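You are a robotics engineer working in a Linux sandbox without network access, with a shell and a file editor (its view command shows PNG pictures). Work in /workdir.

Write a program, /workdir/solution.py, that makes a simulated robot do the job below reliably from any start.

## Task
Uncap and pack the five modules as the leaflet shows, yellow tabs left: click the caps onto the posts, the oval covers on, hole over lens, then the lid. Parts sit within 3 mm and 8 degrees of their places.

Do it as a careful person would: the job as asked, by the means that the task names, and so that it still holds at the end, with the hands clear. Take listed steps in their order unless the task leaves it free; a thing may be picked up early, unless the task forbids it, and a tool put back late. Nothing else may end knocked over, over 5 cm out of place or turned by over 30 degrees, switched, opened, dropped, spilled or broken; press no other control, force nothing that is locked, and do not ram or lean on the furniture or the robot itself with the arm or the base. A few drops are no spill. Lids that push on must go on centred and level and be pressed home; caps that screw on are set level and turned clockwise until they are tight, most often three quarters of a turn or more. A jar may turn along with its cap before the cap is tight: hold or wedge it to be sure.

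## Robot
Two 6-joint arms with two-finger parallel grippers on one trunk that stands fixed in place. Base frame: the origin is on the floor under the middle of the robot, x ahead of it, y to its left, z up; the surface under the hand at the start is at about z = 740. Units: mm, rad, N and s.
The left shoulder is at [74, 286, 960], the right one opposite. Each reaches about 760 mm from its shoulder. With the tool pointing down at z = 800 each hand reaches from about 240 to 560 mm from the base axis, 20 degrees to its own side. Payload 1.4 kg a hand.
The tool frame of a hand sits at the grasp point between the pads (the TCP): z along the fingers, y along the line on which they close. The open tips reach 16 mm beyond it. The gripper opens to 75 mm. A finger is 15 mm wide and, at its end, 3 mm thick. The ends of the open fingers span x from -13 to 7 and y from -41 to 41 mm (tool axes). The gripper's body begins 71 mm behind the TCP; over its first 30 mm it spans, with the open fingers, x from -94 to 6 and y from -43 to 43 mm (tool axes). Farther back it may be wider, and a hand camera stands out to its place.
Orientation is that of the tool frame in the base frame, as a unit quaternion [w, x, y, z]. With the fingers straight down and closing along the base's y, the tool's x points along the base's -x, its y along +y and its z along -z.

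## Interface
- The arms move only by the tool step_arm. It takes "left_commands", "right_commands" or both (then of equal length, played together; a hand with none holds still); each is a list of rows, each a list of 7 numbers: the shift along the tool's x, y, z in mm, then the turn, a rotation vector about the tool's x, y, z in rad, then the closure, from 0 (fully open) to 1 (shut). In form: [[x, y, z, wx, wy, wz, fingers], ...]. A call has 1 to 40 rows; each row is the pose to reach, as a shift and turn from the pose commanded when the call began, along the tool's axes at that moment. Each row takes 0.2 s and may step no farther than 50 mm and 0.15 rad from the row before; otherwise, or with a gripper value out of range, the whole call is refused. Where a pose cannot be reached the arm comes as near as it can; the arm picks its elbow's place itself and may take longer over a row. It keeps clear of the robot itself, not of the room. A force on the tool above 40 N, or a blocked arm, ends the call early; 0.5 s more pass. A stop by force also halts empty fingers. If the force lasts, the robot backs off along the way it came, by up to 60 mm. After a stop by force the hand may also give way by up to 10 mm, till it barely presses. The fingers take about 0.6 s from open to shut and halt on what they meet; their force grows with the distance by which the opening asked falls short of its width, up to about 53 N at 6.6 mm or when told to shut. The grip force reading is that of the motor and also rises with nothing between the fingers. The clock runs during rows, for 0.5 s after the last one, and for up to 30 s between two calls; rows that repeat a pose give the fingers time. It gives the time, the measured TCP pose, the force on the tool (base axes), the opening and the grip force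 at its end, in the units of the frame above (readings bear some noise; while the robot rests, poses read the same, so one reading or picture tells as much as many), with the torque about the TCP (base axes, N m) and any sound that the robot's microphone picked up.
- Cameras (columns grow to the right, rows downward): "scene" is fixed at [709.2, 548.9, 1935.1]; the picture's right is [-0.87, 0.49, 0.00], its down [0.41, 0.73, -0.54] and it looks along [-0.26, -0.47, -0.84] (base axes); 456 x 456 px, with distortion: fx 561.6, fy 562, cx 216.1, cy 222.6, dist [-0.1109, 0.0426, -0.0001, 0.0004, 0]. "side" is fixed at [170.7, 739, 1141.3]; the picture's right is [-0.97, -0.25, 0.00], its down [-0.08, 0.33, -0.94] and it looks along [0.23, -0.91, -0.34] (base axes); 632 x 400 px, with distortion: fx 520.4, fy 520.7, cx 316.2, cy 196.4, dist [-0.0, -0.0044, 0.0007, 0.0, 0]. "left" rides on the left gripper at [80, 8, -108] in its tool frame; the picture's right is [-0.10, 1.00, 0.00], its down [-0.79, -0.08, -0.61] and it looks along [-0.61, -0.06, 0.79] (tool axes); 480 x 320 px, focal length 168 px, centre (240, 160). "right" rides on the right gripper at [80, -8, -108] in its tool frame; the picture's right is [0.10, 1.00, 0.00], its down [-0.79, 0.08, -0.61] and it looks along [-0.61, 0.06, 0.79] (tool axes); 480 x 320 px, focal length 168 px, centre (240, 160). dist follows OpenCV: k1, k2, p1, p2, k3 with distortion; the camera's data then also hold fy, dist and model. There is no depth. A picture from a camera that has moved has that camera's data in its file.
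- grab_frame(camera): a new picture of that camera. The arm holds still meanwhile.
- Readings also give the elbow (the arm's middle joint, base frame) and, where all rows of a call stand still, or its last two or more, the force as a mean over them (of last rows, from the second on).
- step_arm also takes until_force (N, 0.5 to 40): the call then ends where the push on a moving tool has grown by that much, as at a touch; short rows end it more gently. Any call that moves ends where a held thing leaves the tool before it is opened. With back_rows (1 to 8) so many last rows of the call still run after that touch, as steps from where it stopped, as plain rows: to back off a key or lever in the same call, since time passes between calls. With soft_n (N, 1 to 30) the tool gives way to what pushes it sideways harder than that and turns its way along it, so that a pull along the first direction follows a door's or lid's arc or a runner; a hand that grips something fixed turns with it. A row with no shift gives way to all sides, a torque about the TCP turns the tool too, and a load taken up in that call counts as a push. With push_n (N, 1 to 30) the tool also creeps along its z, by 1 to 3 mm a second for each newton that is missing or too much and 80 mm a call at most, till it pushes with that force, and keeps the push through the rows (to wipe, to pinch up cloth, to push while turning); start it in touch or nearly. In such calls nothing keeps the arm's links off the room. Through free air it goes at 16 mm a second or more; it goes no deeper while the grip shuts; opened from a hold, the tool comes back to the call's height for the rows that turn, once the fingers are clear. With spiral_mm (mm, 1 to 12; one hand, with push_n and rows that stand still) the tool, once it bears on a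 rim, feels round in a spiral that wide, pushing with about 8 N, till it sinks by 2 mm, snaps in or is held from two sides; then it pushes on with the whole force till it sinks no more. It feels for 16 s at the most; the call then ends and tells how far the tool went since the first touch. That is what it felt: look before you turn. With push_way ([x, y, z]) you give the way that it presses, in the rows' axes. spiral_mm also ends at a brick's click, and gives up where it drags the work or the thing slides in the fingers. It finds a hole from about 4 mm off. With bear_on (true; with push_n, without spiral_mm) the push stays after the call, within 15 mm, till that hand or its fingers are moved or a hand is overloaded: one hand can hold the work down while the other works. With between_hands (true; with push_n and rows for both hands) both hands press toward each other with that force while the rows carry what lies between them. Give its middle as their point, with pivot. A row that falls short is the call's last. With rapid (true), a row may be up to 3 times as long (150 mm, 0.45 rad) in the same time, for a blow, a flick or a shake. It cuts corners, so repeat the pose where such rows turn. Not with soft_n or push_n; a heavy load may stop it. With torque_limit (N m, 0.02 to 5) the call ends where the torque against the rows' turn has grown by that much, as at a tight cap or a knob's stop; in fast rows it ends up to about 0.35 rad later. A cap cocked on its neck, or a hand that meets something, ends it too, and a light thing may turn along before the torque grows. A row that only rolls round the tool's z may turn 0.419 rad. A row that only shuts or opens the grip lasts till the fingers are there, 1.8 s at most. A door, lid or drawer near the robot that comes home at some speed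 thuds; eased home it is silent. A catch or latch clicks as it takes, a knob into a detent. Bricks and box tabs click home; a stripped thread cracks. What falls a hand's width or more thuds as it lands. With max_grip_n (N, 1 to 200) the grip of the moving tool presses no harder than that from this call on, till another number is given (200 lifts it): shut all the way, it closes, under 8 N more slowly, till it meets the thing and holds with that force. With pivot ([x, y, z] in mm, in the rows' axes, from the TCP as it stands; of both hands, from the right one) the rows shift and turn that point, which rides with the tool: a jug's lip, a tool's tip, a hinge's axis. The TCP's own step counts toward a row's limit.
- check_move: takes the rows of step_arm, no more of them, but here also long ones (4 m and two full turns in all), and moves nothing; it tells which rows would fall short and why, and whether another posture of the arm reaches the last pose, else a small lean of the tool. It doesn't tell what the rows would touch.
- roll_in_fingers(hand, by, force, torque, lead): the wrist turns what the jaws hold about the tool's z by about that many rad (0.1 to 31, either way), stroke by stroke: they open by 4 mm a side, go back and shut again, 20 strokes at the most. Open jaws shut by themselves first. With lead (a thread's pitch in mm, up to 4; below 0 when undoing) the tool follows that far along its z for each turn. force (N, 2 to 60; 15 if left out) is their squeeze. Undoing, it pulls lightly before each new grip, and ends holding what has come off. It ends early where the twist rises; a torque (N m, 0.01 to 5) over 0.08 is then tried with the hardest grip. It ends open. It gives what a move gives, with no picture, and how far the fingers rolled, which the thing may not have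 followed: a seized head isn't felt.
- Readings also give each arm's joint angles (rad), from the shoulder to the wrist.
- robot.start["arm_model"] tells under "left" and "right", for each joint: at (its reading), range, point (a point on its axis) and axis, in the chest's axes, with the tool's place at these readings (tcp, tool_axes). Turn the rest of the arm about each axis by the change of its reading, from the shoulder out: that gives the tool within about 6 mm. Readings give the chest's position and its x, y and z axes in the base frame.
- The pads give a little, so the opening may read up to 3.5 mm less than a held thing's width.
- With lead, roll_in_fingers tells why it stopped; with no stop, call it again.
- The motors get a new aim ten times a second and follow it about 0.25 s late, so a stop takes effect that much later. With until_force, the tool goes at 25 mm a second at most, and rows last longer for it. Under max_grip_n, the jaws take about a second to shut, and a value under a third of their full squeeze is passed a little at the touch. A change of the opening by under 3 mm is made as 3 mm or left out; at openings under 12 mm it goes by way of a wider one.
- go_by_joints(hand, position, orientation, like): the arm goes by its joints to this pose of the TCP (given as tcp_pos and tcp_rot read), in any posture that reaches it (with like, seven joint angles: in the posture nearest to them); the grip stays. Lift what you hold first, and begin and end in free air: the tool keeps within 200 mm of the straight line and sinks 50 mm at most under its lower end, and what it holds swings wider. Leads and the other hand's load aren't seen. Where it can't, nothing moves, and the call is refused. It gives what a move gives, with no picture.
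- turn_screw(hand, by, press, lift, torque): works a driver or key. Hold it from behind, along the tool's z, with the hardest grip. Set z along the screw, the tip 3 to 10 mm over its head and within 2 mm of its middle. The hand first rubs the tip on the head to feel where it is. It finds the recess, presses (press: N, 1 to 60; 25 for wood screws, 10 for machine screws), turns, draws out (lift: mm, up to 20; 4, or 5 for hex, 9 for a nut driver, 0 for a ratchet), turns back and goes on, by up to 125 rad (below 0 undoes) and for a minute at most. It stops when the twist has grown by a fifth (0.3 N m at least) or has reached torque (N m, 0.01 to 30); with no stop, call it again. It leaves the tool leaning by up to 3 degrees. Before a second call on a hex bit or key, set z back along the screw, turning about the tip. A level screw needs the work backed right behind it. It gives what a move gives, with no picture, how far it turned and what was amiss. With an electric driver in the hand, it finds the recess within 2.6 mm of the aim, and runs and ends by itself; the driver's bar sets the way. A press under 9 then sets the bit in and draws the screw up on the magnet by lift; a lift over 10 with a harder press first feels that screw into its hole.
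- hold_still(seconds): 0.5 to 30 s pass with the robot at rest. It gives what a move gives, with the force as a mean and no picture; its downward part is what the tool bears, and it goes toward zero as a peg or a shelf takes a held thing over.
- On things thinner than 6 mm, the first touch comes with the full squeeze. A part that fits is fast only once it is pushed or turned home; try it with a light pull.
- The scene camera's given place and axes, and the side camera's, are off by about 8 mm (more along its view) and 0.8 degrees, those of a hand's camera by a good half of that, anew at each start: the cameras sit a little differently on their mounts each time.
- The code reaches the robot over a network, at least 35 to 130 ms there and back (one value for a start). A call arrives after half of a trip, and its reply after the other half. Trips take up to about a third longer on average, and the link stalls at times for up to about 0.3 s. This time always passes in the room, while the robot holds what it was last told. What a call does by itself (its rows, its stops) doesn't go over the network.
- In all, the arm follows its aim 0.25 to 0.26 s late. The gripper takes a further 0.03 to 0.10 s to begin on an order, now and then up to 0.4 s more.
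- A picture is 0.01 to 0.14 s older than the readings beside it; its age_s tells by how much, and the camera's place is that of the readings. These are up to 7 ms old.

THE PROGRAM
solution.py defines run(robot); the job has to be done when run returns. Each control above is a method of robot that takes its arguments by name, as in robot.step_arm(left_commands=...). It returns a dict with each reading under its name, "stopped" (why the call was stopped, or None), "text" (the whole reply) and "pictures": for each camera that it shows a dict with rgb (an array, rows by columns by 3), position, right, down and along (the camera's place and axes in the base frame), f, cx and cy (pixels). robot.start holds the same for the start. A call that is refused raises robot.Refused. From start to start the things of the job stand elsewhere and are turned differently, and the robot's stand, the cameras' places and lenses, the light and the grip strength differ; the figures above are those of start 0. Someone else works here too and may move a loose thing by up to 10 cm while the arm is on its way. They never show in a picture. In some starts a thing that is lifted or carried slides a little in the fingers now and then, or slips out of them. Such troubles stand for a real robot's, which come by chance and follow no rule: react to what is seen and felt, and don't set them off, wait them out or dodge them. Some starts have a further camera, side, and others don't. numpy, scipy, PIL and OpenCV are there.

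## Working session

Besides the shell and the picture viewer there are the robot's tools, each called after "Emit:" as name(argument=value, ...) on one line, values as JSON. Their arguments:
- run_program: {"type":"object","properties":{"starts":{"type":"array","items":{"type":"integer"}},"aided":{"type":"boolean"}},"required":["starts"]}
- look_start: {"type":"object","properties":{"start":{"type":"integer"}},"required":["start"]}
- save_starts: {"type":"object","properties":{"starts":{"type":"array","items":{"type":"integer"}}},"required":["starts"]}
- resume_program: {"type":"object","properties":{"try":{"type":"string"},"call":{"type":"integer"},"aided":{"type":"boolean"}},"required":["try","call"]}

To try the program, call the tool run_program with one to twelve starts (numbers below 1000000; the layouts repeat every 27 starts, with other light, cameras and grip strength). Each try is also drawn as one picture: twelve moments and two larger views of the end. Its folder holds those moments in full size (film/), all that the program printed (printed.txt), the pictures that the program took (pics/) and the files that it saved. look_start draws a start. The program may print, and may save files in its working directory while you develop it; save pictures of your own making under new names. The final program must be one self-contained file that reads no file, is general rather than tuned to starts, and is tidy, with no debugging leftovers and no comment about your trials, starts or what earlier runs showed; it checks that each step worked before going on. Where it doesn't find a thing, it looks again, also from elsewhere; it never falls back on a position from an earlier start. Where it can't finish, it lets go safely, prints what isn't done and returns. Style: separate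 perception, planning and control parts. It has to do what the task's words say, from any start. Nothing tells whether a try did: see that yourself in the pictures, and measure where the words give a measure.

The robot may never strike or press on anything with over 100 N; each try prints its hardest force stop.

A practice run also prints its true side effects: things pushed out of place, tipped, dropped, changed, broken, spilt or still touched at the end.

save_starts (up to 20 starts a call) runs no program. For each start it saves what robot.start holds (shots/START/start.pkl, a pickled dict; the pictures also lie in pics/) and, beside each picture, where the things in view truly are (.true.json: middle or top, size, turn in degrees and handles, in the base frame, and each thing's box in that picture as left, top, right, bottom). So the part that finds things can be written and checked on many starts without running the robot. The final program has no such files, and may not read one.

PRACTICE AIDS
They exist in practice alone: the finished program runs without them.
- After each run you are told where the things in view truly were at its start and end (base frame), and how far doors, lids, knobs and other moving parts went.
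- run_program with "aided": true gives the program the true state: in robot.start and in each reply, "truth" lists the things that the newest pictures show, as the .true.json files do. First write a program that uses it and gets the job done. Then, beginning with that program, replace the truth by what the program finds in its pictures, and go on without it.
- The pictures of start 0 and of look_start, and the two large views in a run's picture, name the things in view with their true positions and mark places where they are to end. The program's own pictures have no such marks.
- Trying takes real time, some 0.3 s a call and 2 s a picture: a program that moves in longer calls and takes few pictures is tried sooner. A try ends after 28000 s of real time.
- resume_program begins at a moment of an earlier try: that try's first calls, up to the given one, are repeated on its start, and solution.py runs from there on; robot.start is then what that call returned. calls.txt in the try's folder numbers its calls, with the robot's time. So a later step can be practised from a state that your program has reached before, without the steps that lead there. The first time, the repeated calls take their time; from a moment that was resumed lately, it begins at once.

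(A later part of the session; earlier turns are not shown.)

Emit:
run_program(starts=[0,1,2,8,7], aided=true)

```text
start 0: the program ran to its end; ended at 2493 s after 1671 calls; force stops 1, the hardest at 40 N; side effects: none; picture: runs/043_start0/film.png
truly, at the start (base frame, mm): blister strip middle [306.0, -141.0, 746.0], turned -94.0 degrees; sample module middle [430.0, 254.0, 758.0], turned -49.0 degrees; sample module middle [436.0, 149.0, 758.0], turned -144.0 degrees; sample module middle [373.0, 195.0, 758.0], turned 26.0 degrees; sample module middle [308.0, 241.0, 758.0], turned -104.0 degrees; sample module middle [315.0, 134.0, 758.0], turned 76.0 degrees; round transport cap middle [430.0, 254.0, 765.0], turned -49.0 degrees; oval face cover middle [667.0, -348.0, 745.0], turned 122.0 degrees; round transport cap middle [436.0, 149.0, 765.0], turned -144.0 degrees; oval face cover middle [463.0, -329.0, 753.0], turned 175.0 degrees; round transport cap middle [373.0, 195.0, 765.0], turned 26.0 degrees; oval face cover middle [510.0, -434.0, 753.0], turned 150.0 degrees; round transport cap middle [308.0, 241.0, 765.0], turned -104.0 degrees; oval face cover middle [389.0, -461.0, 745.0], turned 115.0 degrees; round transport cap middle [315.0, 134.0, 765.0], turned 76.0 degrees; oval face cover middle [472.0, -480.0, 753.0], turned -41.0 degrees
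truly, at the end (base frame, mm): blister strip middle [395.0, -120.0, 756.0], turned -90.0 degrees; sample module middle [394.0, -187.0, 761.0], turned -92.0 degrees; sample module middle [307.0, -105.0, 750.0], turned 179.0 degrees; sample module middle [393.0, -154.0, 761.0], turned -91.0 degrees; sample module middle [307.0, -165.0, 750.0], turned 179.0 degrees; sample module middle [393.0, -120.0, 761.0], turned -90.0 degrees; round transport cap middle [470.0, -30.0, 767.0], turned 15.0 degrees; oval face cover middle [667.0, -348.0, 745.0], turned 122.0 degrees; round transport cap middle [470.0, -120.0, 767.0], turned -151.0 degrees; oval face cover middle [393.0, -154.0, 768.0], turned -90.0 degrees; round transport cap middle [470.0, -165.0, 767.0], turned 178.0 degrees; oval face cover middle [510.0, -434.0, 753.0], turned 150.0 degrees; round transport cap middle [470.0, -210.0, 767.0], turned -136.0 degrees; oval face cover middle [393.0, -120.0, 768.0], turned -89.0 degrees; round transport cap middle [470.0, -75.0, 767.0], turned -89.0 degrees; oval face cover middle [394.0, -187.0, 768.0], turned -90.0 degrees
Not done: 2 modules in the pockets, 2 covers on the modules, the lid on the blister
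calls 1671 cpu 203

start 1: the program ran to its end; ended at 1993 s after 1279 calls; force stops 0; side effects: none; picture: runs/043_start1/film.png
truly, at the start (base frame, mm): blister strip middle [355.0, -409.0, 746.0], turned -92.0 degrees; sample module middle [396.0, 211.0, 758.0], turned -52.0 degrees; sample module middle [397.0, 106.0, 758.0], turned -147.0 degrees; sample module middle [337.0, 155.0, 758.0], turned 23.0 degrees; sample module middle [274.0, 204.0, 758.0], turned -107.0 degrees; sample module middle [275.0, 97.0, 758.0], turned 73.0 degrees; round transport cap middle [396.0, 211.0, 765.0], turned -52.0 degrees; oval face cover middle [470.0, -269.0, 745.0], turned 114.0 degrees; round transport cap middle [397.0, 106.0, 765.0], turned -147.0 degrees; oval face cover middle [449.0, -337.0, 753.0], turned 119.0 degrees; round transport cap middle [337.0, 155.0, 765.0], turned 23.0 degrees; oval face cover middle [496.0, -380.0, 753.0], turned 165.0 degrees; round transport cap middle [274.0, 204.0, 765.0], turned -107.0 degrees; oval face cover middle [430.0, -404.0, 753.0], turned -1.0 degrees; round transport cap middle [275.0, 97.0, 765.0], turned 73.0 degrees; oval face cover middle [692.0, -410.0, 745.0], turned 45.0 degrees
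truly, at the end (base frame, mm): blister strip middle [394.0, -121.0, 756.0], turned 90.0 degrees; sample module middle [393.0, -121.0, 761.0], turned -91.0 degrees; sample module middle [393.0, -154.0, 761.0], turned -92.0 degrees; sample module middle [393.0, -189.0, 761.0], turned -93.0 degrees; sample module middle [393.0, -88.0, 761.0], turned -90.0 degrees; sample module middle [394.0, -52.0, 761.0], turned -95.0 degrees; round transport cap middle [470.0, -165.0, 767.0], turned 77.0 degrees; oval face cover middle [393.0, -121.0, 768.0], turned -91.0 degrees; round transport cap middle [470.0, -75.0, 767.0], turned -15.0 degrees; oval face cover middle [393.0, -189.0, 768.0], turned -94.0 degrees; round transport cap middle [470.0, -120.0, 767.0], turned 162.0 degrees; oval face cover middle [393.0, -154.0, 768.0], turned -91.0 degrees; round transport cap middle [470.0, -210.0, 767.0], turned -171.0 degrees; oval face cover middle [393.0, -88.0, 768.0], turned -91.0 degrees; round transport cap middle [470.0, -30.0, 767.0], turned 158.0 degrees; oval face cover middle [692.0, -410.0, 745.0], turned 45.0 degrees
Not done: 1 covers on the modules, the lid on the blister
calls 1279 cpu 181

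start 2: the program ran to its end; ended at 482 s after 213 calls; force stops 0; side effects: none; picture: runs/043_start2/film.png
truly, at the start (base frame, mm): blister strip middle [353.0, -274.0, 746.0], turned -90.0 degrees; sample module middle [539.0, 374.0, 758.0], turned -53.0 degrees; sample module middle [538.0, 269.0, 758.0], turned -148.0 degrees; sample module middle [479.0, 319.0, 758.0], turned 22.0 degrees; sample module middle [417.0, 369.0, 758.0], turned -108.0 degrees; sample module middle [416.0, 262.0, 758.0], turned 72.0 degrees; round transport cap middle [539.0, 374.0, 765.0], turned -53.0 degrees; oval face cover middle [509.0, -182.0, 745.0], turned -47.0 degrees; round transport cap middle [538.0, 269.0, 765.0], turned -148.0 degrees; oval face cover middle [494.0, -329.0, 753.0], turned 4.0 degrees; round transport cap middle [479.0, 319.0, 765.0], turned 22.0 degrees; oval face cover middle [546.0, -310.0, 753.0], turned 71.0 degrees; round transport cap middle [417.0, 369.0, 765.0], turned -108.0 degrees; oval face cover middle [454.0, -404.0, 753.0], turned 170.0 degrees; round transport cap middle [416.0, 262.0, 765.0], turned 72.0 degrees; oval face cover middle [352.0, -340.0, 747.0], turned 53.0 degrees
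truly, at the end (base frame, mm): blister strip middle [414.0, -46.0, 759.0], turned -87.0 degrees; sample module middle [539.0, 374.0, 758.0], turned -53.0 degrees; sample module middle [538.0, 269.0, 758.0], turned -148.0 degrees; sample module middle [479.0, 319.0, 758.0], turned 22.0 degrees; sample module middle [417.0, 369.0, 758.0], turned -108.0 degrees; sample module middle [416.0, 262.0, 758.0], turned 72.0 degrees; round transport cap middle [539.0, 374.0, 765.0], turned -53.0 degrees; oval face cover middle [509.0, -182.0, 745.0], turned -47.0 degrees; round transport cap middle [538.0, 269.0, 765.0], turned -148.0 degrees; oval face cover middle [494.0, -329.0, 753.0], turned 4.0 degrees; round transport cap middle [479.0, 319.0, 765.0], turned 22.0 degrees; oval face cover middle [546.0, -310.0, 753.0], turned 71.0 degrees; round transport cap middle [417.0, 369.0, 765.0], turned -108.0 degrees; oval face cover middle [454.0, -404.0, 753.0], turned 170.0 degrees; round transport cap middle [416.0, 262.0, 765.0], turned 72.0 degrees; oval face cover middle [415.0, -282.0, 745.0], turned 99.0 degrees
Not done: the blister in its nest, 5 caps on the posts, 5 modules in the pockets, 5 covers on the modules, the lid on the blister
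calls 213 cpu 124

start 8: the program ran to its end; ended at 2114 s after 1432 calls; force stops 0; side effects: none; picture: runs/043_start8/film.png
truly, at the start (base frame, mm): blister strip middle [430.0, -126.0, 746.0], turned 87.0 degrees; sample module middle [545.0, 411.0, 758.0], turned -55.0 degrees; sample module middle [542.0, 306.0, 758.0], turned -150.0 degrees; sample module middle [483.0, 357.0, 758.0], turned 20.0 degrees; sample module middle [423.0, 409.0, 758.0], turned -110.0 degrees; sample module middle [420.0, 302.0, 758.0], turned 70.0 degrees; round transport cap middle [545.0, 411.0, 765.0], turned -55.0 degrees; oval face cover middle [704.0, -36.0, 745.0], turned 78.0 degrees; round transport cap middle [542.0, 306.0, 765.0], turned -150.0 degrees; oval face cover middle [548.0, -216.0, 753.0], turned -3.0 degrees; round transport cap middle [483.0, 357.0, 765.0], turned 20.0 degrees; oval face cover middle [668.0, -91.0, 745.0], turned 96.0 degrees; round transport cap middle [423.0, 409.0, 765.0], turned -110.0 degrees; oval face cover middle [580.0, -262.0, 753.0], turned 25.0 degrees; round transport cap middle [420.0, 302.0, 765.0], turned 70.0 degrees; oval face cover middle [595.0, -303.0, 753.0], turned -87.0 degrees
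truly, at the end (base frame, mm): blister strip middle [494.0, 80.0, 756.0], turned 90.0 degrees; sample module middle [493.0, 146.0, 761.0], turned -92.0 degrees; sample module middle [493.0, 13.0, 761.0], turned -88.0 degrees; sample module middle [493.0, 47.0, 761.0], turned -93.0 degrees; sample module middle [493.0, 113.0, 761.0], turned -90.0 degrees; sample module middle [494.0, 78.0, 761.0], turned -90.0 degrees; round transport cap middle [570.0, 170.0, 767.0], turned -79.0 degrees; oval face cover middle [704.0, -36.0, 745.0], turned 78.0 degrees; round transport cap middle [570.0, -10.0, 768.0], turned 45.0 degrees; oval face cover middle [493.0, 146.0, 768.0], turned -92.0 degrees; round transport cap middle [570.0, 35.0, 767.0], turned -162.0 degrees; oval face cover middle [668.0, -92.0, 745.0], turned 96.0 degrees; round transport cap middle [570.0, 125.0, 767.0], turned -19.0 degrees; oval face cover middle [493.0, 113.0, 768.0], turned -89.0 degrees; round transport cap middle [570.0, 80.0, 767.0], turned -46.0 degrees; oval face cover middle [494.0, 47.0, 768.0], turned -91.0 degrees
Not done: 2 covers on the modules, the lid on the blister
calls 1432 cpu 164

start 7: the program ran to its end; ended at 1773 s after 1058 calls; force stops 0; side effects: none; picture: runs/043_start7/film.png
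truly, at the start (base frame, mm): blister strip middle [239.0, -186.0, 746.0], turned -68.0 degrees; sample module middle [361.0, 274.0, 758.0], turned -35.0 degrees; sample module middle [394.0, 175.0, 758.0], turned -130.0 degrees; sample module middle [321.0, 203.0, 758.0], turned 40.0 degrees; sample module middle [247.0, 231.0, 758.0], turned -90.0 degrees; sample module middle [280.0, 129.0, 758.0], turned 90.0 degrees; round transport cap middle [361.0, 274.0, 765.0], turned -35.0 degrees; oval face cover middle [412.0, -300.0, 753.0], turned 29.0 degrees; round transport cap middle [394.0, 175.0, 765.0], turned -130.0 degrees; oval face cover middle [564.0, -189.0, 745.0], turned 15.0 degrees; round transport cap middle [321.0, 203.0, 765.0], turned 40.0 degrees; oval face cover middle [547.0, -270.0, 745.0], turned -172.0 degrees; round transport cap middle [247.0, 231.0, 765.0], turned -90.0 degrees; oval face cover middle [459.0, -431.0, 753.0], turned -18.0 degrees; round transport cap middle [280.0, 129.0, 765.0], turned 90.0 degrees; oval face cover middle [551.0, -520.0, 745.0], turned 99.0 degrees
truly, at the end (base frame, mm): blister strip middle [344.0, -71.0, 756.0], turned 90.0 degrees; sample module middle [343.0, -70.0, 761.0], turned -88.0 degrees; sample module middle [343.0, -4.0, 761.0], turned -91.0 degrees; sample module middle [343.0, -105.0, 761.0], turned -90.0 degrees; sample module middle [343.0, -37.0, 761.0], turned -90.0 degrees; sample module middle [344.0, -138.0, 761.0], turned -91.0 degrees; round transport cap middle [420.0, -115.0, 767.0], turned 152.0 degrees; oval face cover middle [343.0, -105.0, 768.0], turned -90.0 degrees; round transport cap middle [420.0, -70.0, 767.0], turned 77.0 degrees; oval face cover middle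 [343.0, -4.0, 768.0], turned -89.0 degrees; round transport cap middle [420.0, -25.0, 767.0], turned -62.0 degrees; oval face cover middle [344.0, -70.0, 768.0], turned -89.0 degrees; round transport cap middle [420.0, -160.0, 767.0], turned -74.0 degrees; oval face cover middle [344.0, -138.0, 768.0], turned -90.0 degrees; round transport cap middle [420.0, 20.0, 767.0], turned -31.0 degrees; oval face cover middle [343.0, -37.0, 768.0], turned -88.0 degrees
All five modules are packed.
calls 1058 cpu 126
```

```bash
cd /workdir; for s in 0 1 2 8 7; do echo == $s; grep "TROUBLE" runs/043_start$s/dev.txt | cut -c1-100 | uniq -c; done
```

```text
== 0
      1 TROUBLE the capped module does not show clearly
      1 TROUBLE the fingers did not close on the module
      5 TROUBLE the left hand did not get through: None
      1 TROUBLE the fingers did not close on the module
      1 TROUBLE the module finds no way into its seat
      1 TROUBLE the left hand did not get through: None
      1 TROUBLE the fingers did not close on the module
      1 TROUBLE the module finds no way into its seat
      1 TROUBLE the left hand did not get through: None
      2 TROUBLE the fingers did not close on the module
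      1 TROUBLE the module finds no way into its seat
      1 TROUBLE the left hand did not get through: None
== 1
      1 TROUBLE what seemed a cover is a overturned cover
      1 TROUBLE what seemed a overturned cover is a cover
      1 TROUBLE what seemed a cover is a overturned cover
      1 TROUBLE no cover is in sight
      7 TROUBLE no hand can get at the cover
== 2
      1 TROUBLE the right hand did not get through: stopped in row 14 (right hand): the held thing left the 
      1 TROUBLE the blister slipped out of the fingers
      3 TROUBLE the blister is not where it was
      7 TROUBLE no hand can get at the blister
== 8
      3 TROUBLE the right hand did not get through: None
      1 TROUBLE the cover has shifted in the fingers
      4 TROUBLE the right hand did not get through: None
      1 TROUBLE the fingers did not close on the cover
      1 TROUBLE the right hand did not get through: None
      1 TROUBLE the fingers did not close on the cover
      1 TROUBLE the right hand did not get through: None
== 7
```

```bash
cd /workdir; cat src/e_plan.py
```

```text
# ======================================================================================
# Planning: grasps, places and ways
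# ======================================================================================

SAFE_Z = TABLE_Z + 50.0         # only the leaflet and the robot reach higher than this
ROBOT_BODY = [Block(pose([0, 0, 780]), 163, 700, 75)] + [Block(pose([60, y, 850]), 70, 70, 210, 70) for y in (-300, 300)]
TABLE = Block(pose([0, 0, TABLE_Z - 200]), 2000, 2000, 200)
FINGER_SECTIONS = [(16, -7, 2.0), (10, -12, 3.4), (2, -18, 4.6), (-8, -26, 6.2), (-18, -35, 9), (-30, -45, 14),
                   (-45, -58, 20), (-66, -94, 23)]       # z, x of the slanted edge, thickness
FINGER_POINTS = np.array([(x, side * y, z, side) for z, edge, thickness in FINGER_SECTIONS for side in (-1, 1)
                          for x in np.linspace(edge, 6.6, 3) for y in (0, thickness)])
BODY_POINTS = np.vstack([grid([-94, -44, 6], [-55, 0, 55], [-75, -110]), grid([-85, -5], [-40, 40], [-160, -210]),
                         [(x, y, z) for x, z in ((71, -115), (89, -101), (85, -132), (102, -119)) for y in (-22, 22)]])
HAND_POINTS = np.vstack([FINGER_POINTS, np.column_stack([BODY_POINTS, np.zeros(len(BODY_POINTS))])])
TIP_CORNER = np.array([7.0, 0.0, 16.0])
FLIP = pose(axes=rotation([np.pi, 0, 0]))


class Trouble(Exception):
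    """A step did not go as planned."""


class Lost(Trouble):
    """A thing is no longer where it was thought to be."""

    def __init__(self, thing, how):
        super().__init__(f"the {thing.kind.name} {how}")
        self.thing = thing


def hand_points(tools, width):
    local = HAND_POINTS[:, :3] + np.multiply.outer(np.asarray(width, float) / 2, HAND_POINTS[:, 3])[..., None] * [0, 1, 0]
    return local @ np.swapaxes(tools[..., :3, :3], -1, -2) + tools[..., None, :3, 3]


def hand_blocks(arm):
    """The hand, and the wrist behind it, as obstacles for the other arm."""
    return [Block(arm.tool @ pose([-12, 0, -20]), 19, arm.width / 2 + 8, 36),
            Block(arm.tool @ pose([-44, 0, -250]), 52, 55, 230), Block(arm.tool @ pose([55, 0, -136]), 50, 22, 36)]


def top_grasp(yaw, lean, low, along=0.0):
    """The tool's pose in the frame of a thing that it takes from above, tips down to the height low."""
    axes = tool_axes(yaw, lean)
    behind = 7.0 * (1 - lean / (45 * DEG))
    return pose(np.array([along - behind * np.cos(yaw), -behind * np.sin(yaw), low]) - axes @ TIP_CORNER, axes)


def under_grasp(yaw, lean, height):
    """The tool's pose in the frame of a thing that it takes from below, the middle of its tips at this height."""
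    return pose([0, 0, height]) @ FLIP @ pose(axes=tool_axes(yaw, lean)) @ pose([0, 0, -14])


def hook(kind, holds):
    """The tilt with which a load enters its seat: a cover leads with the end that is away from the camera."""
    angle = 9 * DEG * (kind is COVER) * np.sign(holds[..., 1, 0])
    return pose(axes=rotation(np.multiply.outer(angle, [1.0, 0, 0])))


class Grasps:
    """Ways to hold a thing: the tool's poses in its frame before and after closing, the openings and costs."""

    def __init__(self, kind, grips, gaps, costs, holds=None):
        self.kind, self.grips, self.gaps, self.costs = kind, grips, gaps, costs
        on_ends = np.abs(kind.askew(grips)) > 60 * DEG
        self.holds = np.where(on_ends[..., None, None], grips, kind.squared(grips)) if holds is None else holds
        self.openings, self.widths = kind.width(grips) + 2 * gaps, kind.width(self.holds)

    def __getitem__(self, index):
        return Grasps(self.kind, self.grips[index], self.gaps[index], self.costs[index], self.holds[index])

    def fit_to_seat(self, mount):
        """Whether the thing is held square and deep enough, and a lid so that the camera sees both its ends."""
        kind, holds = self.kind, self.holds
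        fit = (np.abs(kind.askew(self.grips)) < 6.5 * DEG) & (apply(holds, [TIP_CORNER])[:, 0, 2] < kind.height - 4.5)
        if kind.oval:
            fit &= self.widths < 2 * kind.waist[0] + 0.55
        if kind is LID:
            ends = apply(inverse(holds @ mount), grid([-92, 92], [0], [kind.height]))
            fit &= (ends[..., 1] > -0.85 * ends[..., 2]).all(1) & (np.abs(holds[:, 0, 3]) < 45)
        return fit

    @classmethod
    @functools.cache
    def of(cls, kind, tight=False):
        """Grasps from above. The tight ones open less, take a cover by its upper edge, or tilt away to the side."""
        leans = np.arange(-22.5 * DEG if kind.long else 0, kind.steepest, 7.5 * DEG)
        yaws, offsets = ([0, np.pi], span(75, 15)) if kind.long else (np.arange(24) * 15 * DEG, [0])
        gaps = [6.0, 3.5] if not tight else [5.0] if kind is LID else [3.0, 1.5]
        raises = [0, 3.5] if tight and kind is COVER else [0]
        sways = np.array([-11, -6, 6, 11]) * DEG if tight and kind is LID else [0]
        yaw, lean, along, gap, up, sway = grid(yaws, leans, offsets, gaps, raises, sways).T
        grips = np.array([top_grasp(*values) for values in zip(yaw, lean, 0 * up, along)])
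        grips = pose(np.outer(kind.low + up + 15 * np.abs(sway), UP), rotation(np.outer(sway, [1, 0, 0]))) @ grips
        askew = np.abs(kind.askew(grips)) / (45 * DEG)
        costs = (1.5 * (lean / (45 * DEG)) ** 2 + 0.3 * (lean < 0) + (along / 50) ** 2 + np.minimum(2.5 * askew ** 2, 2.0)
                 + 0.2 * (6 - gap) + 0.3 * up + 200 * sway ** 2)
        return cls(kind, grips, gap, costs)[(askew < 1.01) | (askew > 1.99)]

    @classmethod
    def held(cls, arm):
        grips = inverse(arm.load_pose)[None]
        held = cls(arm.load.kind, grips, np.array([3.5]), np.zeros(1), grips)
        held.widths = np.array([arm.width])
        return held

    @classmethod
    def on_top(cls, kind):
        """Poses in which the shut finger tips stand on the middle of the thing's top."""
        yaw, lean = grid(np.arange(24) * 15 * DEG, np.array([0, -10, 10, 20, 30]) * DEG).T
        axes = np.array([tool_axes(*values) for values in zip(yaw, lean)])
        tips = np.column_stack([7 * np.sign(lean), 0 * lean, 16 + 0 * lean])
        grips = pose(kind.height * UP - (axes @ tips[..., None])[..., 0], axes)
        return cls(kind, grips, -kind.width(grips) / 2, 3 * np.abs(lean))

    @classmethod
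    def facing(cls, kind, held):
        """Grasps from the far side of a thing that is held with this grip, the fingers crossed."""
        closing = np.arctan2(held[1, 1], held[0, 1])
        if held[2, 2] < 0:
            grips = [under_grasp(turn - closing, lean, 5.0) for turn, lean in grid([0, np.pi], [-30 * DEG, -20 * DEG])]
        else:
            grips = [top_grasp(turn + closing, lean, kind.low + 2) for turn, lean in grid([0, np.pi], [0, 15 * DEG])]
        return cls(kind, np.array(grips), np.full(4, 10.0), np.zeros(4))


class Carry:
    """A plan to carry a thing: the arm, its grasp, and the pose in which the thing is set down."""

    def __init__(self, cost=np.inf, arm=None, grasp=None, goal=None, final=False):
        self.cost, self.arm, self.grasp, self.goal, self.final = cost, arm, grasp, goal, final


def equal_poses(kind, frame):
    """The poses in which a thing is as good as in this one."""
    return frame @ pose(axes=rotation(np.arange(0, TURN - 0.01, kind.period or 15 * DEG)[:, None] * UP))


class Planner:
    def __init__(self, scene, arms):
        self.scene, self.arms = scene, arms

    def other(self, arm):
        return self.arms[arm is self.arms[0]]

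    # ---- costs

    @staticmethod
    def strain(arm, tools):
        """Zero for a pose that is easy to reach, infinite for one that is not within reach."""
        q, short = arm.rough_joints(tools)
        margin = arm.chain.margin(q)
        return np.where((short > 0) | (margin < 0.08), np.inf, 4 * np.maximum(0.4 - margin, 0))

    @staticmethod
    def gaps(tools, width, blocks):
        """For each block and each pose, the distance between the hand and that block."""
        points = hand_points(tools, width)
        gaps = np.full((len(blocks), len(tools)), 99.0)
        for k, block in enumerate(blocks):
            near = block.distance(tools[:, :3, 3]) < 250
            gaps[k, near] = block.distance(points[near]).min(-1)
        return gaps

    def crowding(self, tools, width, thing, floor):
        """The cost of the hand's nearness to anything but the thing and the floor that it stands on."""
        higher = [block for block in self.scene.floors() if TABLE_Z + 2 * block.half[2] > floor + 3]
        gaps = self.gaps(tools, width, self.scene.blocks([thing]) + higher)
        body = apply(tools, BODY_POINTS)
        headroom = np.min([block.distance(body).min(-1) for block in self.scene.blocks([thing]) + [TABLE]], axis=0)
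        cost = (np.maximum(1 - gaps / 5, 0) ** 2).sum(0) * 2.5 + np.maximum(1 - headroom / 20, 0) ** 2 * 3
        return np.where((gaps.min(0) < -2) | (headroom < 4), np.inf, cost)

    def cramped(self, arm, tools, width=40.0):
        """The cost of the hand's nearness to the robot's body, which the robot judges by its own readings."""
        true, read = (self.gaps(frames, width, ROBOT_BODY).min(0) for frames in (tools, arm.chain.forward(arm.rough_joints(tools)[0])))
        return np.where((true < 10) | (read < 14), np.inf, np.maximum(28 - read, 0) / 3)

    def take_costs(self, arm, thing, grasps):
        tools = thing.level @ grasps.grips
        costs = grasps.costs + np.maximum(self.strain(arm, tools), self.strain(arm, raised(tools, 45)))
        fair = np.isfinite(costs)
        costs[fair] += self.crowding(tools[fair], grasps.openings[fair], thing, thing.place[2])
        fair = np.isfinite(costs)
        costs[fair] += np.max([self.cramped(arm, raised(tools[fair], height), grasps.openings[fair]) for height in (0, 25)], axis=0)
        return costs

    def put_costs(self, arm, thing, grasps, goals):
        """For each grasp, the cost of setting the thing down in the best of the goals, and that goal."""
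        tools = goals @ grasps.holds[:, None]
        entering = raised(goals @ (hook(thing.kind, grasps.holds) @ grasps.holds)[:, None], 10)
        costs = np.max([self.strain(arm, frames) for frames in (tools, entering, raised(tools, 45))], axis=0)
        beyond = costs > np.sort(costs, axis=1)[:, [min(len(goals) - 1, 7)]]
        fair = np.isfinite(costs) & ~beyond
        widths = np.broadcast_to(grasps.widths[:, None] + 7, costs.shape)
        costs[fair] += self.crowding(tools[fair], widths[fair], thing, goals[0, 2, 3])
        costs[fair] += self.cramped(arm, tools[fair])
        costs[beyond | ~grasps.fit_to_seat(arm.mount)[:, None]] = np.inf
        return costs.min(1), goals[costs.argmin(1)]

    # ---- carrying

    def free_spots(self, thing):
        """Poses on the table or in a tray with room all round."""
        half_x, half_y, _ = thing.kind.size
        yaws = np.arange(0, thing.kind.period or 0.01, 15 * DEG) if thing.kind.long else [0]
        spots = step_pose(grid(np.arange(275, 540, 20.0), span(400, 20), [TABLE_Z + 9], [0], [0], yaws))
        outline = apply(spots, stack(rounded_box(half_x, half_y, 0, 8.0), [(0, 0)])[0])
        room = np.min([block.distance(outline * [1, 1, 0] + [0, 0, z]).min(-1) for z in (TABLE_Z + 3, TABLE_Z + 10)
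                       for block in self.scene.blocks([thing]) + self.scene.floors()[-1:]], axis=0)
        spots = spots[(room > 16) & (outline[..., 0].min(-1) > 235)]
        spots[:, 2, 3] = [self.scene.floor_at(place) for place in spots[:, :3, 3]]
        return spots, 0.5 * np.maximum(1 - room[(room > 16) & (outline[..., 0].min(-1) > 235)] / 32, 0)

    def takings(self, thing):
        """The arms that can take the thing, or the one that has it, with their grasps and costs."""
        for arm in self.arms:
            if arm.load is thing:
                return [(arm, Grasps.held(arm), np.zeros(1))]
        options = []
        for grasps in (Grasps.of(thing.kind), Grasps.of(thing.kind, tight=True)):
            for arm in (arm for arm in self.arms if arm.load is None):
                costs = self.take_costs(arm, thing, grasps)
                if np.isfinite(costs).any():
                    options.append((arm, grasps[np.isfinite(costs)], costs[np.isfinite(costs)]))
            if any(costs.min() < 3 for _, _, costs in options):
                break
        return options

    def lift(self, thing):
        """The easiest way to pick the thing up."""
        return min((Carry(costs.min(), arm, grasps[costs.argmin()]) for arm, grasps, costs in self.takings(thing)),
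                   key=lambda plan: plan.cost, default=Carry())

    def direct(self, thing, seat, takings):
        best = Carry()
        for arm, grasps, costs in takings:
            more, goals = self.put_costs(arm, thing, grasps, equal_poses(thing.kind, seat))
            k = (costs + more).argmin()
            if costs[k] + more[k] < best.cost:
                best = Carry(costs[k] + more[k], arm, grasps[k], goals[k], True)
        return best

    def relay(self, thing, seat, takings):
        """Set the thing down on a free spot, from where it is easy to bring to its seat."""
        spots, narrow = self.free_spots(thing)
        chosen = np.argsort(narrow + np.linalg.norm(spots[:, :3, 3] - seat[:3, 3], axis=1) / 400)[:60]
        turns = np.array([0, np.pi]) if thing.kind.long else np.arange(0, TURN, 20 * DEG)
        frames = (spots[chosen, None] @ pose(axes=rotation(turns[:, None] * UP))).reshape(-1, 4, 4)
        grasps, onward = Grasps.of(thing.kind), np.full(len(frames), 12.0)
        grasps = grasps[grasps.gaps > 5]
        for arm in self.arms:
            costs = grasps.costs + self.put_costs(arm, thing, grasps, equal_poses(thing.kind, seat))[0]
            good = np.argsort(costs)[:24]
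            onward = np.minimum(onward, (costs[good] + self.strain(arm, frames[:, None] @ grasps.grips[good])).min(1))
        onward += np.repeat(narrow[chosen] + np.arange(len(chosen)) / 200, len(turns))
        best = Carry()
        for arm, grasps, costs in takings:
            good = np.argsort(costs)[:24]
            total = onward[:, None] + costs[good] + self.strain(arm, frames[:, None] @ grasps.holds[good])
            spot, k = np.unravel_index(np.argsort(total, axis=None)[:200], total.shape)
            tools = frames[spot] @ grasps.holds[good[k]]
            total = total[spot, k] + self.crowding(tools, grasps.widths[good[k]] + 7, thing, TABLE_Z) + self.cramped(arm, tools)
            n = total.argmin()
            if total[n] < best.cost:
                best = Carry(total[n], arm, grasps[good[k[n]]], frames[spot[n]])
        return best

    def carry(self, thing, seat):
        """The next leg of the thing's way to its seat."""
        takings = self.takings(thing)
        plan = self.direct(thing, seat, takings)
        if plan.cost > 4.0:
            detour = self.relay(thing, seat, takings)
            plan = detour if detour.cost + 2.5 < plan.cost else plan
        return plan

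    def parking(self, arm):
        """The nearest free spot on which the arm can set its load down."""
        thing, grasps = arm.load, Grasps.held(arm)
        spots, narrow = self.free_spots(thing)
        turns = np.array([0, np.pi]) if thing.kind.long else np.arange(0, TURN, 20 * DEG)
        frames = (spots[:, None] @ pose(axes=rotation(turns[:, None] * UP))).reshape(-1, 4, 4)
        tools = frames @ grasps.holds[0]
        costs = np.repeat(narrow, len(turns)) + self.strain(arm, tools) + np.linalg.norm((tools - arm.tool)[:, :3] @ [50, 0, 0, 1], axis=1) / 200
        good = np.argsort(costs)[:100]
        costs = costs[good] + self.crowding(tools[good], grasps.widths[0] + 7, thing, TABLE_Z) + self.cramped(arm, tools[good])
        if not np.isfinite(costs).any():
            raise Trouble(f"there is no room to set the {thing.kind.name} down")
        return frames[good[costs.argmin()]]

    def touch_spot(self, arm, goal):
        """A bare place on or before the plate, where the load can be stood for a moment, or None."""
        places = apply(self.scene.plate, grid([-37.0, -135.0], span(100, 11.25), [0]))
        frames = pose([[*place[:2], self.scene.floor_at(place)] for place in places], goal[:3, :3])
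        tools, blocks = frames @ inverse(arm.load_pose), self.scene.blocks([arm.load])
        outline = apply(frames, stack(rounded_box(*arm.load.kind.size, 4.0), [(0, 2)])[0])
        room = np.min([block.distance(outline).min(-1) for block in blocks + self.scene.floors()[:-1]], axis=0)
        costs = self.strain(arm, tools) + self.crowding(tools, arm.width, arm.load, TABLE_Z + PLATE_TOP)
        costs += np.maximum(1 - room / 8, 0) + np.linalg.norm((frames - goal)[:, :3, 3], axis=1) / 100
        costs += np.where(room < 2.5, np.inf, self.cramped(arm, tools))
        return frames[costs.argmin()] if costs.min() < 6 else None

    def over_tray(self, arm):
        """A tool pose that holds the lid before the red of a tray, or None."""
        if not self.scene.trays:
            return None
        steps = step_pose(grid(span(40, 20), span(40, 20), [38], [0], [0], np.arange(0, TURN, 15 * DEG)))
        costs, tools = [], []
        for frame, half in self.scene.trays:
            tools.append(frame @ steps @ inverse(arm.load_pose))
            eye, ends = (tools[-1] @ arm.mount)[:, None, :3, 3], apply(frame @ steps, grid([-92, 92], [-25, 25], [19]))
            behind = eye + (ends - eye) * (eye[..., 2:] - TABLE_Z - TRAY_FLOOR) / (eye - ends)[..., 2:]
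            outside = np.maximum(Block(frame, *half, 40).distance(behind + 8 * UP) + 15, 0)
            costs.append((outside * (100 / np.linalg.norm(ends - eye, axis=2)) ** 3).sum(1) / 10)
        costs, tools = np.concatenate(costs), np.concatenate(tools)
        costs += self.strain(arm, tools) + self.cramped(arm, tools) + np.linalg.norm(tools[:, :3, 0] - arm.tool[:3, 0], axis=1) / 4
        costs[self.gaps(tools, arm.width, self.scene.blocks([arm.load])).min(0) < 10] = np.inf
        return tools[costs.argmin()] if np.isfinite(costs.min()) else None

    def press(self, thing):
        """The best way to set the finger tips on the thing's top."""
        grasps = Grasps.on_top(thing.kind)
        options = [(arm, self.take_costs(arm, thing, grasps)) for arm in self.arms if arm.load is None]
        return min((Carry(costs.min(), arm, grasps[costs.argmin()]) for arm, costs in options if np.isfinite(costs).any()),
                   key=lambda plan: plan.cost, default=Carry())

    def meeting(self, holder, takes):
        """Where in the air the other hand can best take the holder's load: its pose and which grip."""
        taker, upright = self.other(holder), inverse(holder.load_pose)[2, 2] < 0
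        toward = holder.chain.mirror * (1 if upright else -1)
        x, bearing, tilt, spin = grid([340, 380], span(40 * DEG, 10 * DEG), np.arange(55, 100, 7.5) * DEG,
                                      np.arange(0, TURN, 10 * DEG)).T
        axes = rotation(np.outer(bearing, UP)) @ rotation(np.outer(-toward * tilt, [1, 0, 0])) @ rotation(np.outer(spin, UP))
        frames = pose(np.column_stack([x, 0 * x, 870 + 0 * x]), axes)
        held = self.strain(holder, frames @ inverse(holder.load_pose))
        frames, held = frames[np.isfinite(held)], held[np.isfinite(held)]
        back = pose([0, 0, -60 if upright else 60])
        total = held[:, None] + takes.costs + np.maximum(self.strain(taker, frames[:, None] @ takes.grips),
                                                         self.strain(taker, frames[:, None] @ back @ takes.grips))
        place, k = np.unravel_index(np.argsort(total, axis=None)[:200], total.shape)
        total, blocks = total[place, k], self.scene.blocks([holder.load]) + [TABLE] + ROBOT_BODY
        for tools in (frames[place] @ inverse(holder.load_pose), frames[place] @ takes.grips[k], frames[place] @ back @ takes.grips[k]):
            total += 4 * np.maximum(1 - self.gaps(tools, 45.0, blocks).min(0) / 30, 0) ** 2
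        if not len(total) or total.min() > 8:
            raise Trouble("the hands find no place to meet")
        return frames[place[total.argmin()]], takes[k[total.argmin()]]

    def square_grip(self, arm, kind, place, grip):
        """The grip, turned about the thing's axis so that the pads meet its flat sides well enough."""
        turns = span(180 * DEG, 5 * DEG)
        grips = pose(axes=rotation(turns[:, None] * UP)) @ grip
        tools = np.array([place @ grips, place @ pose(60 * UP) @ grips])
        costs = self.strain(arm, tools).max(0) + 0.5 * np.abs(turns) + (kind.askew(grips) / (25 * DEG)) ** 2
        blocks = self.scene.blocks(self.scene.things) + self.scene.floors() + [TABLE] + ROBOT_BODY
        return grips[(costs + 4 * np.maximum(1 - self.gaps(tools[0], 40.0, blocks).min(0) / 30, 0) ** 2).argmin()]

    # ---- looking

    def view(self, arm, target, distance, turn=0.0, lean=0.0, off=16 * DEG):
        """A tool pose from which the camera sees the target, as near to the wishes as may be, or None."""
        turns, leans = grid(span(90 * DEG, 15 * DEG), np.arange(-20, 51, 5) * DEG).T
        bearing = np.arctan2(*(target - arm.chain.base)[1::-1])
        tilt = rotation(np.outer(leans, [np.sin(bearing), -np.cos(bearing), 0]))
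        axes = tilt @ rotation(np.outer(bearing + turns, UP)) @ FINGERS_DOWN
        tools = pose(target - distance * axes @ [-np.sin(off), 0, np.cos(off)] - axes @ arm.mount[:3, 3], axes)
        costs = self.strain(arm, tools) + self.cramped(arm, tools) + np.abs(turns - turn) + 2 * np.abs(leans - lean)
        blocks = self.scene.blocks([arm.load]) + ROBOT_BODY + hand_blocks(self.other(arm))
        costs[(self.gaps(tools, arm.width, blocks).min(0) < 20) | (hand_points(tools, arm.width)[..., 2].min(-1) < SAFE_Z - 10)] = np.inf
        return tools[costs.argmin()] if np.isfinite(costs.min()) else None

    def square_on(self, arm, target):
        """The turn of a view that looks straight across the plate."""
        return yaw_of(self.scene.plate) - np.arctan2(*(target - arm.chain.base)[1::-1])

    def side_views(self, arm, tool):
        """Poses above and beside a grasp, the best first, for a close look at the thing."""
        tools = raised(tool, 60) @ pose([[0, 35, 0], [0, -35, 0], [-45, 0, 0], [0, 0, 0]])
        gaps = self.gaps(tools, 60.0, self.scene.blocks(self.scene.things) + ROBOT_BODY).min(0)
        costs = np.minimum(self.strain(arm, tools) + self.cramped(arm, tools), 50) + np.maximum(15 - gaps, 0)
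        order = np.argsort(costs + [0, 0, 1.5, 2])
        return tools[order[:max(np.count_nonzero(costs < 12), 1)]]

    # ---- ways

    def lowest(self, arm, tools):
        points = hand_points(tools, arm.width)[..., 2].min(-1)
        return points if arm.load is None else np.minimum(points, apply(tools @ arm.load_pose, arm.load.kind.shape.corners)[..., 2].min(-1) - 8)

    def aloft(self, arm, tools):
        return shifted(tools, np.maximum(SAFE_Z - self.lowest(arm, tools), 0)[..., None] * UP)

    def route(self, arm, goal):
        """Postures that take the hand up, across and down to the goal, clear of everything."""
        here, there = self.aloft(arm, arm.tool), self.aloft(arm, goal)
        first, last = arm.joints_for(here)[0], arm.joints_for(there)[0]
        blocks = self.scene.blocks(self.scene.things) + ROBOT_BODY + hand_blocks(self.other(arm))
        enough = min(15.0, self.gaps(np.array([here, there]), arm.width, blocks).min() - 1)
        detours = [[]] + [[arm.joints_for(arm.station(bearing, radius, height))[0] * [1, 1, 1, 1, 1, 0] + share * np.eye(6)[5]
                           for bearing, share in stops]
                          for radius, height in ((330, 860), (280, 950))
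                          for stops in ([((first[0] + last[0]) / 2, (first[5] + last[5]) / 2)], [(first[0], first[5])],
                                        [(last[0], last[5])], [(first[0], first[5]), (last[0], last[5])])]
        best, widest = None, -np.inf
        for stops in detours:
            knots = [first, *stops, last]
            path = np.vstack([np.linspace(a, b, int(np.abs(b - a).max() / 0.09) + 2)[1:] for a, b in zip(knots[:-1], knots[1:])])
            tools = arm.tool_at(path, 0.0)
            sagging = self.lowest(arm, tools) < SAFE_Z - 1
            tools = self.aloft(arm, tools)
            path[sagging] = arm.joints_for(tools[sagging])[0] if sagging.any() else path[sagging]
            gap = min(self.gaps(tools, arm.width, blocks).min(), self.gaps(arm.chain.forward(path), arm.width, ROBOT_BODY).min())
            if gap > widest:
                best, widest = path, gap
            if gap >= enough:
                break
        if widest < min(enough, 0):
            raise Trouble(f"the {arm.side} hand finds no free way")
        ends = [arm.joints_for(between(a, b, np.linspace(0, 1, int(abs(b[2, 3] - a[2, 3]) / 20) + 2)[1:]))[0]
                for a, b in ((arm.tool, here), (there, goal))]
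        return np.vstack([ends[0], best, ends[1]])
```

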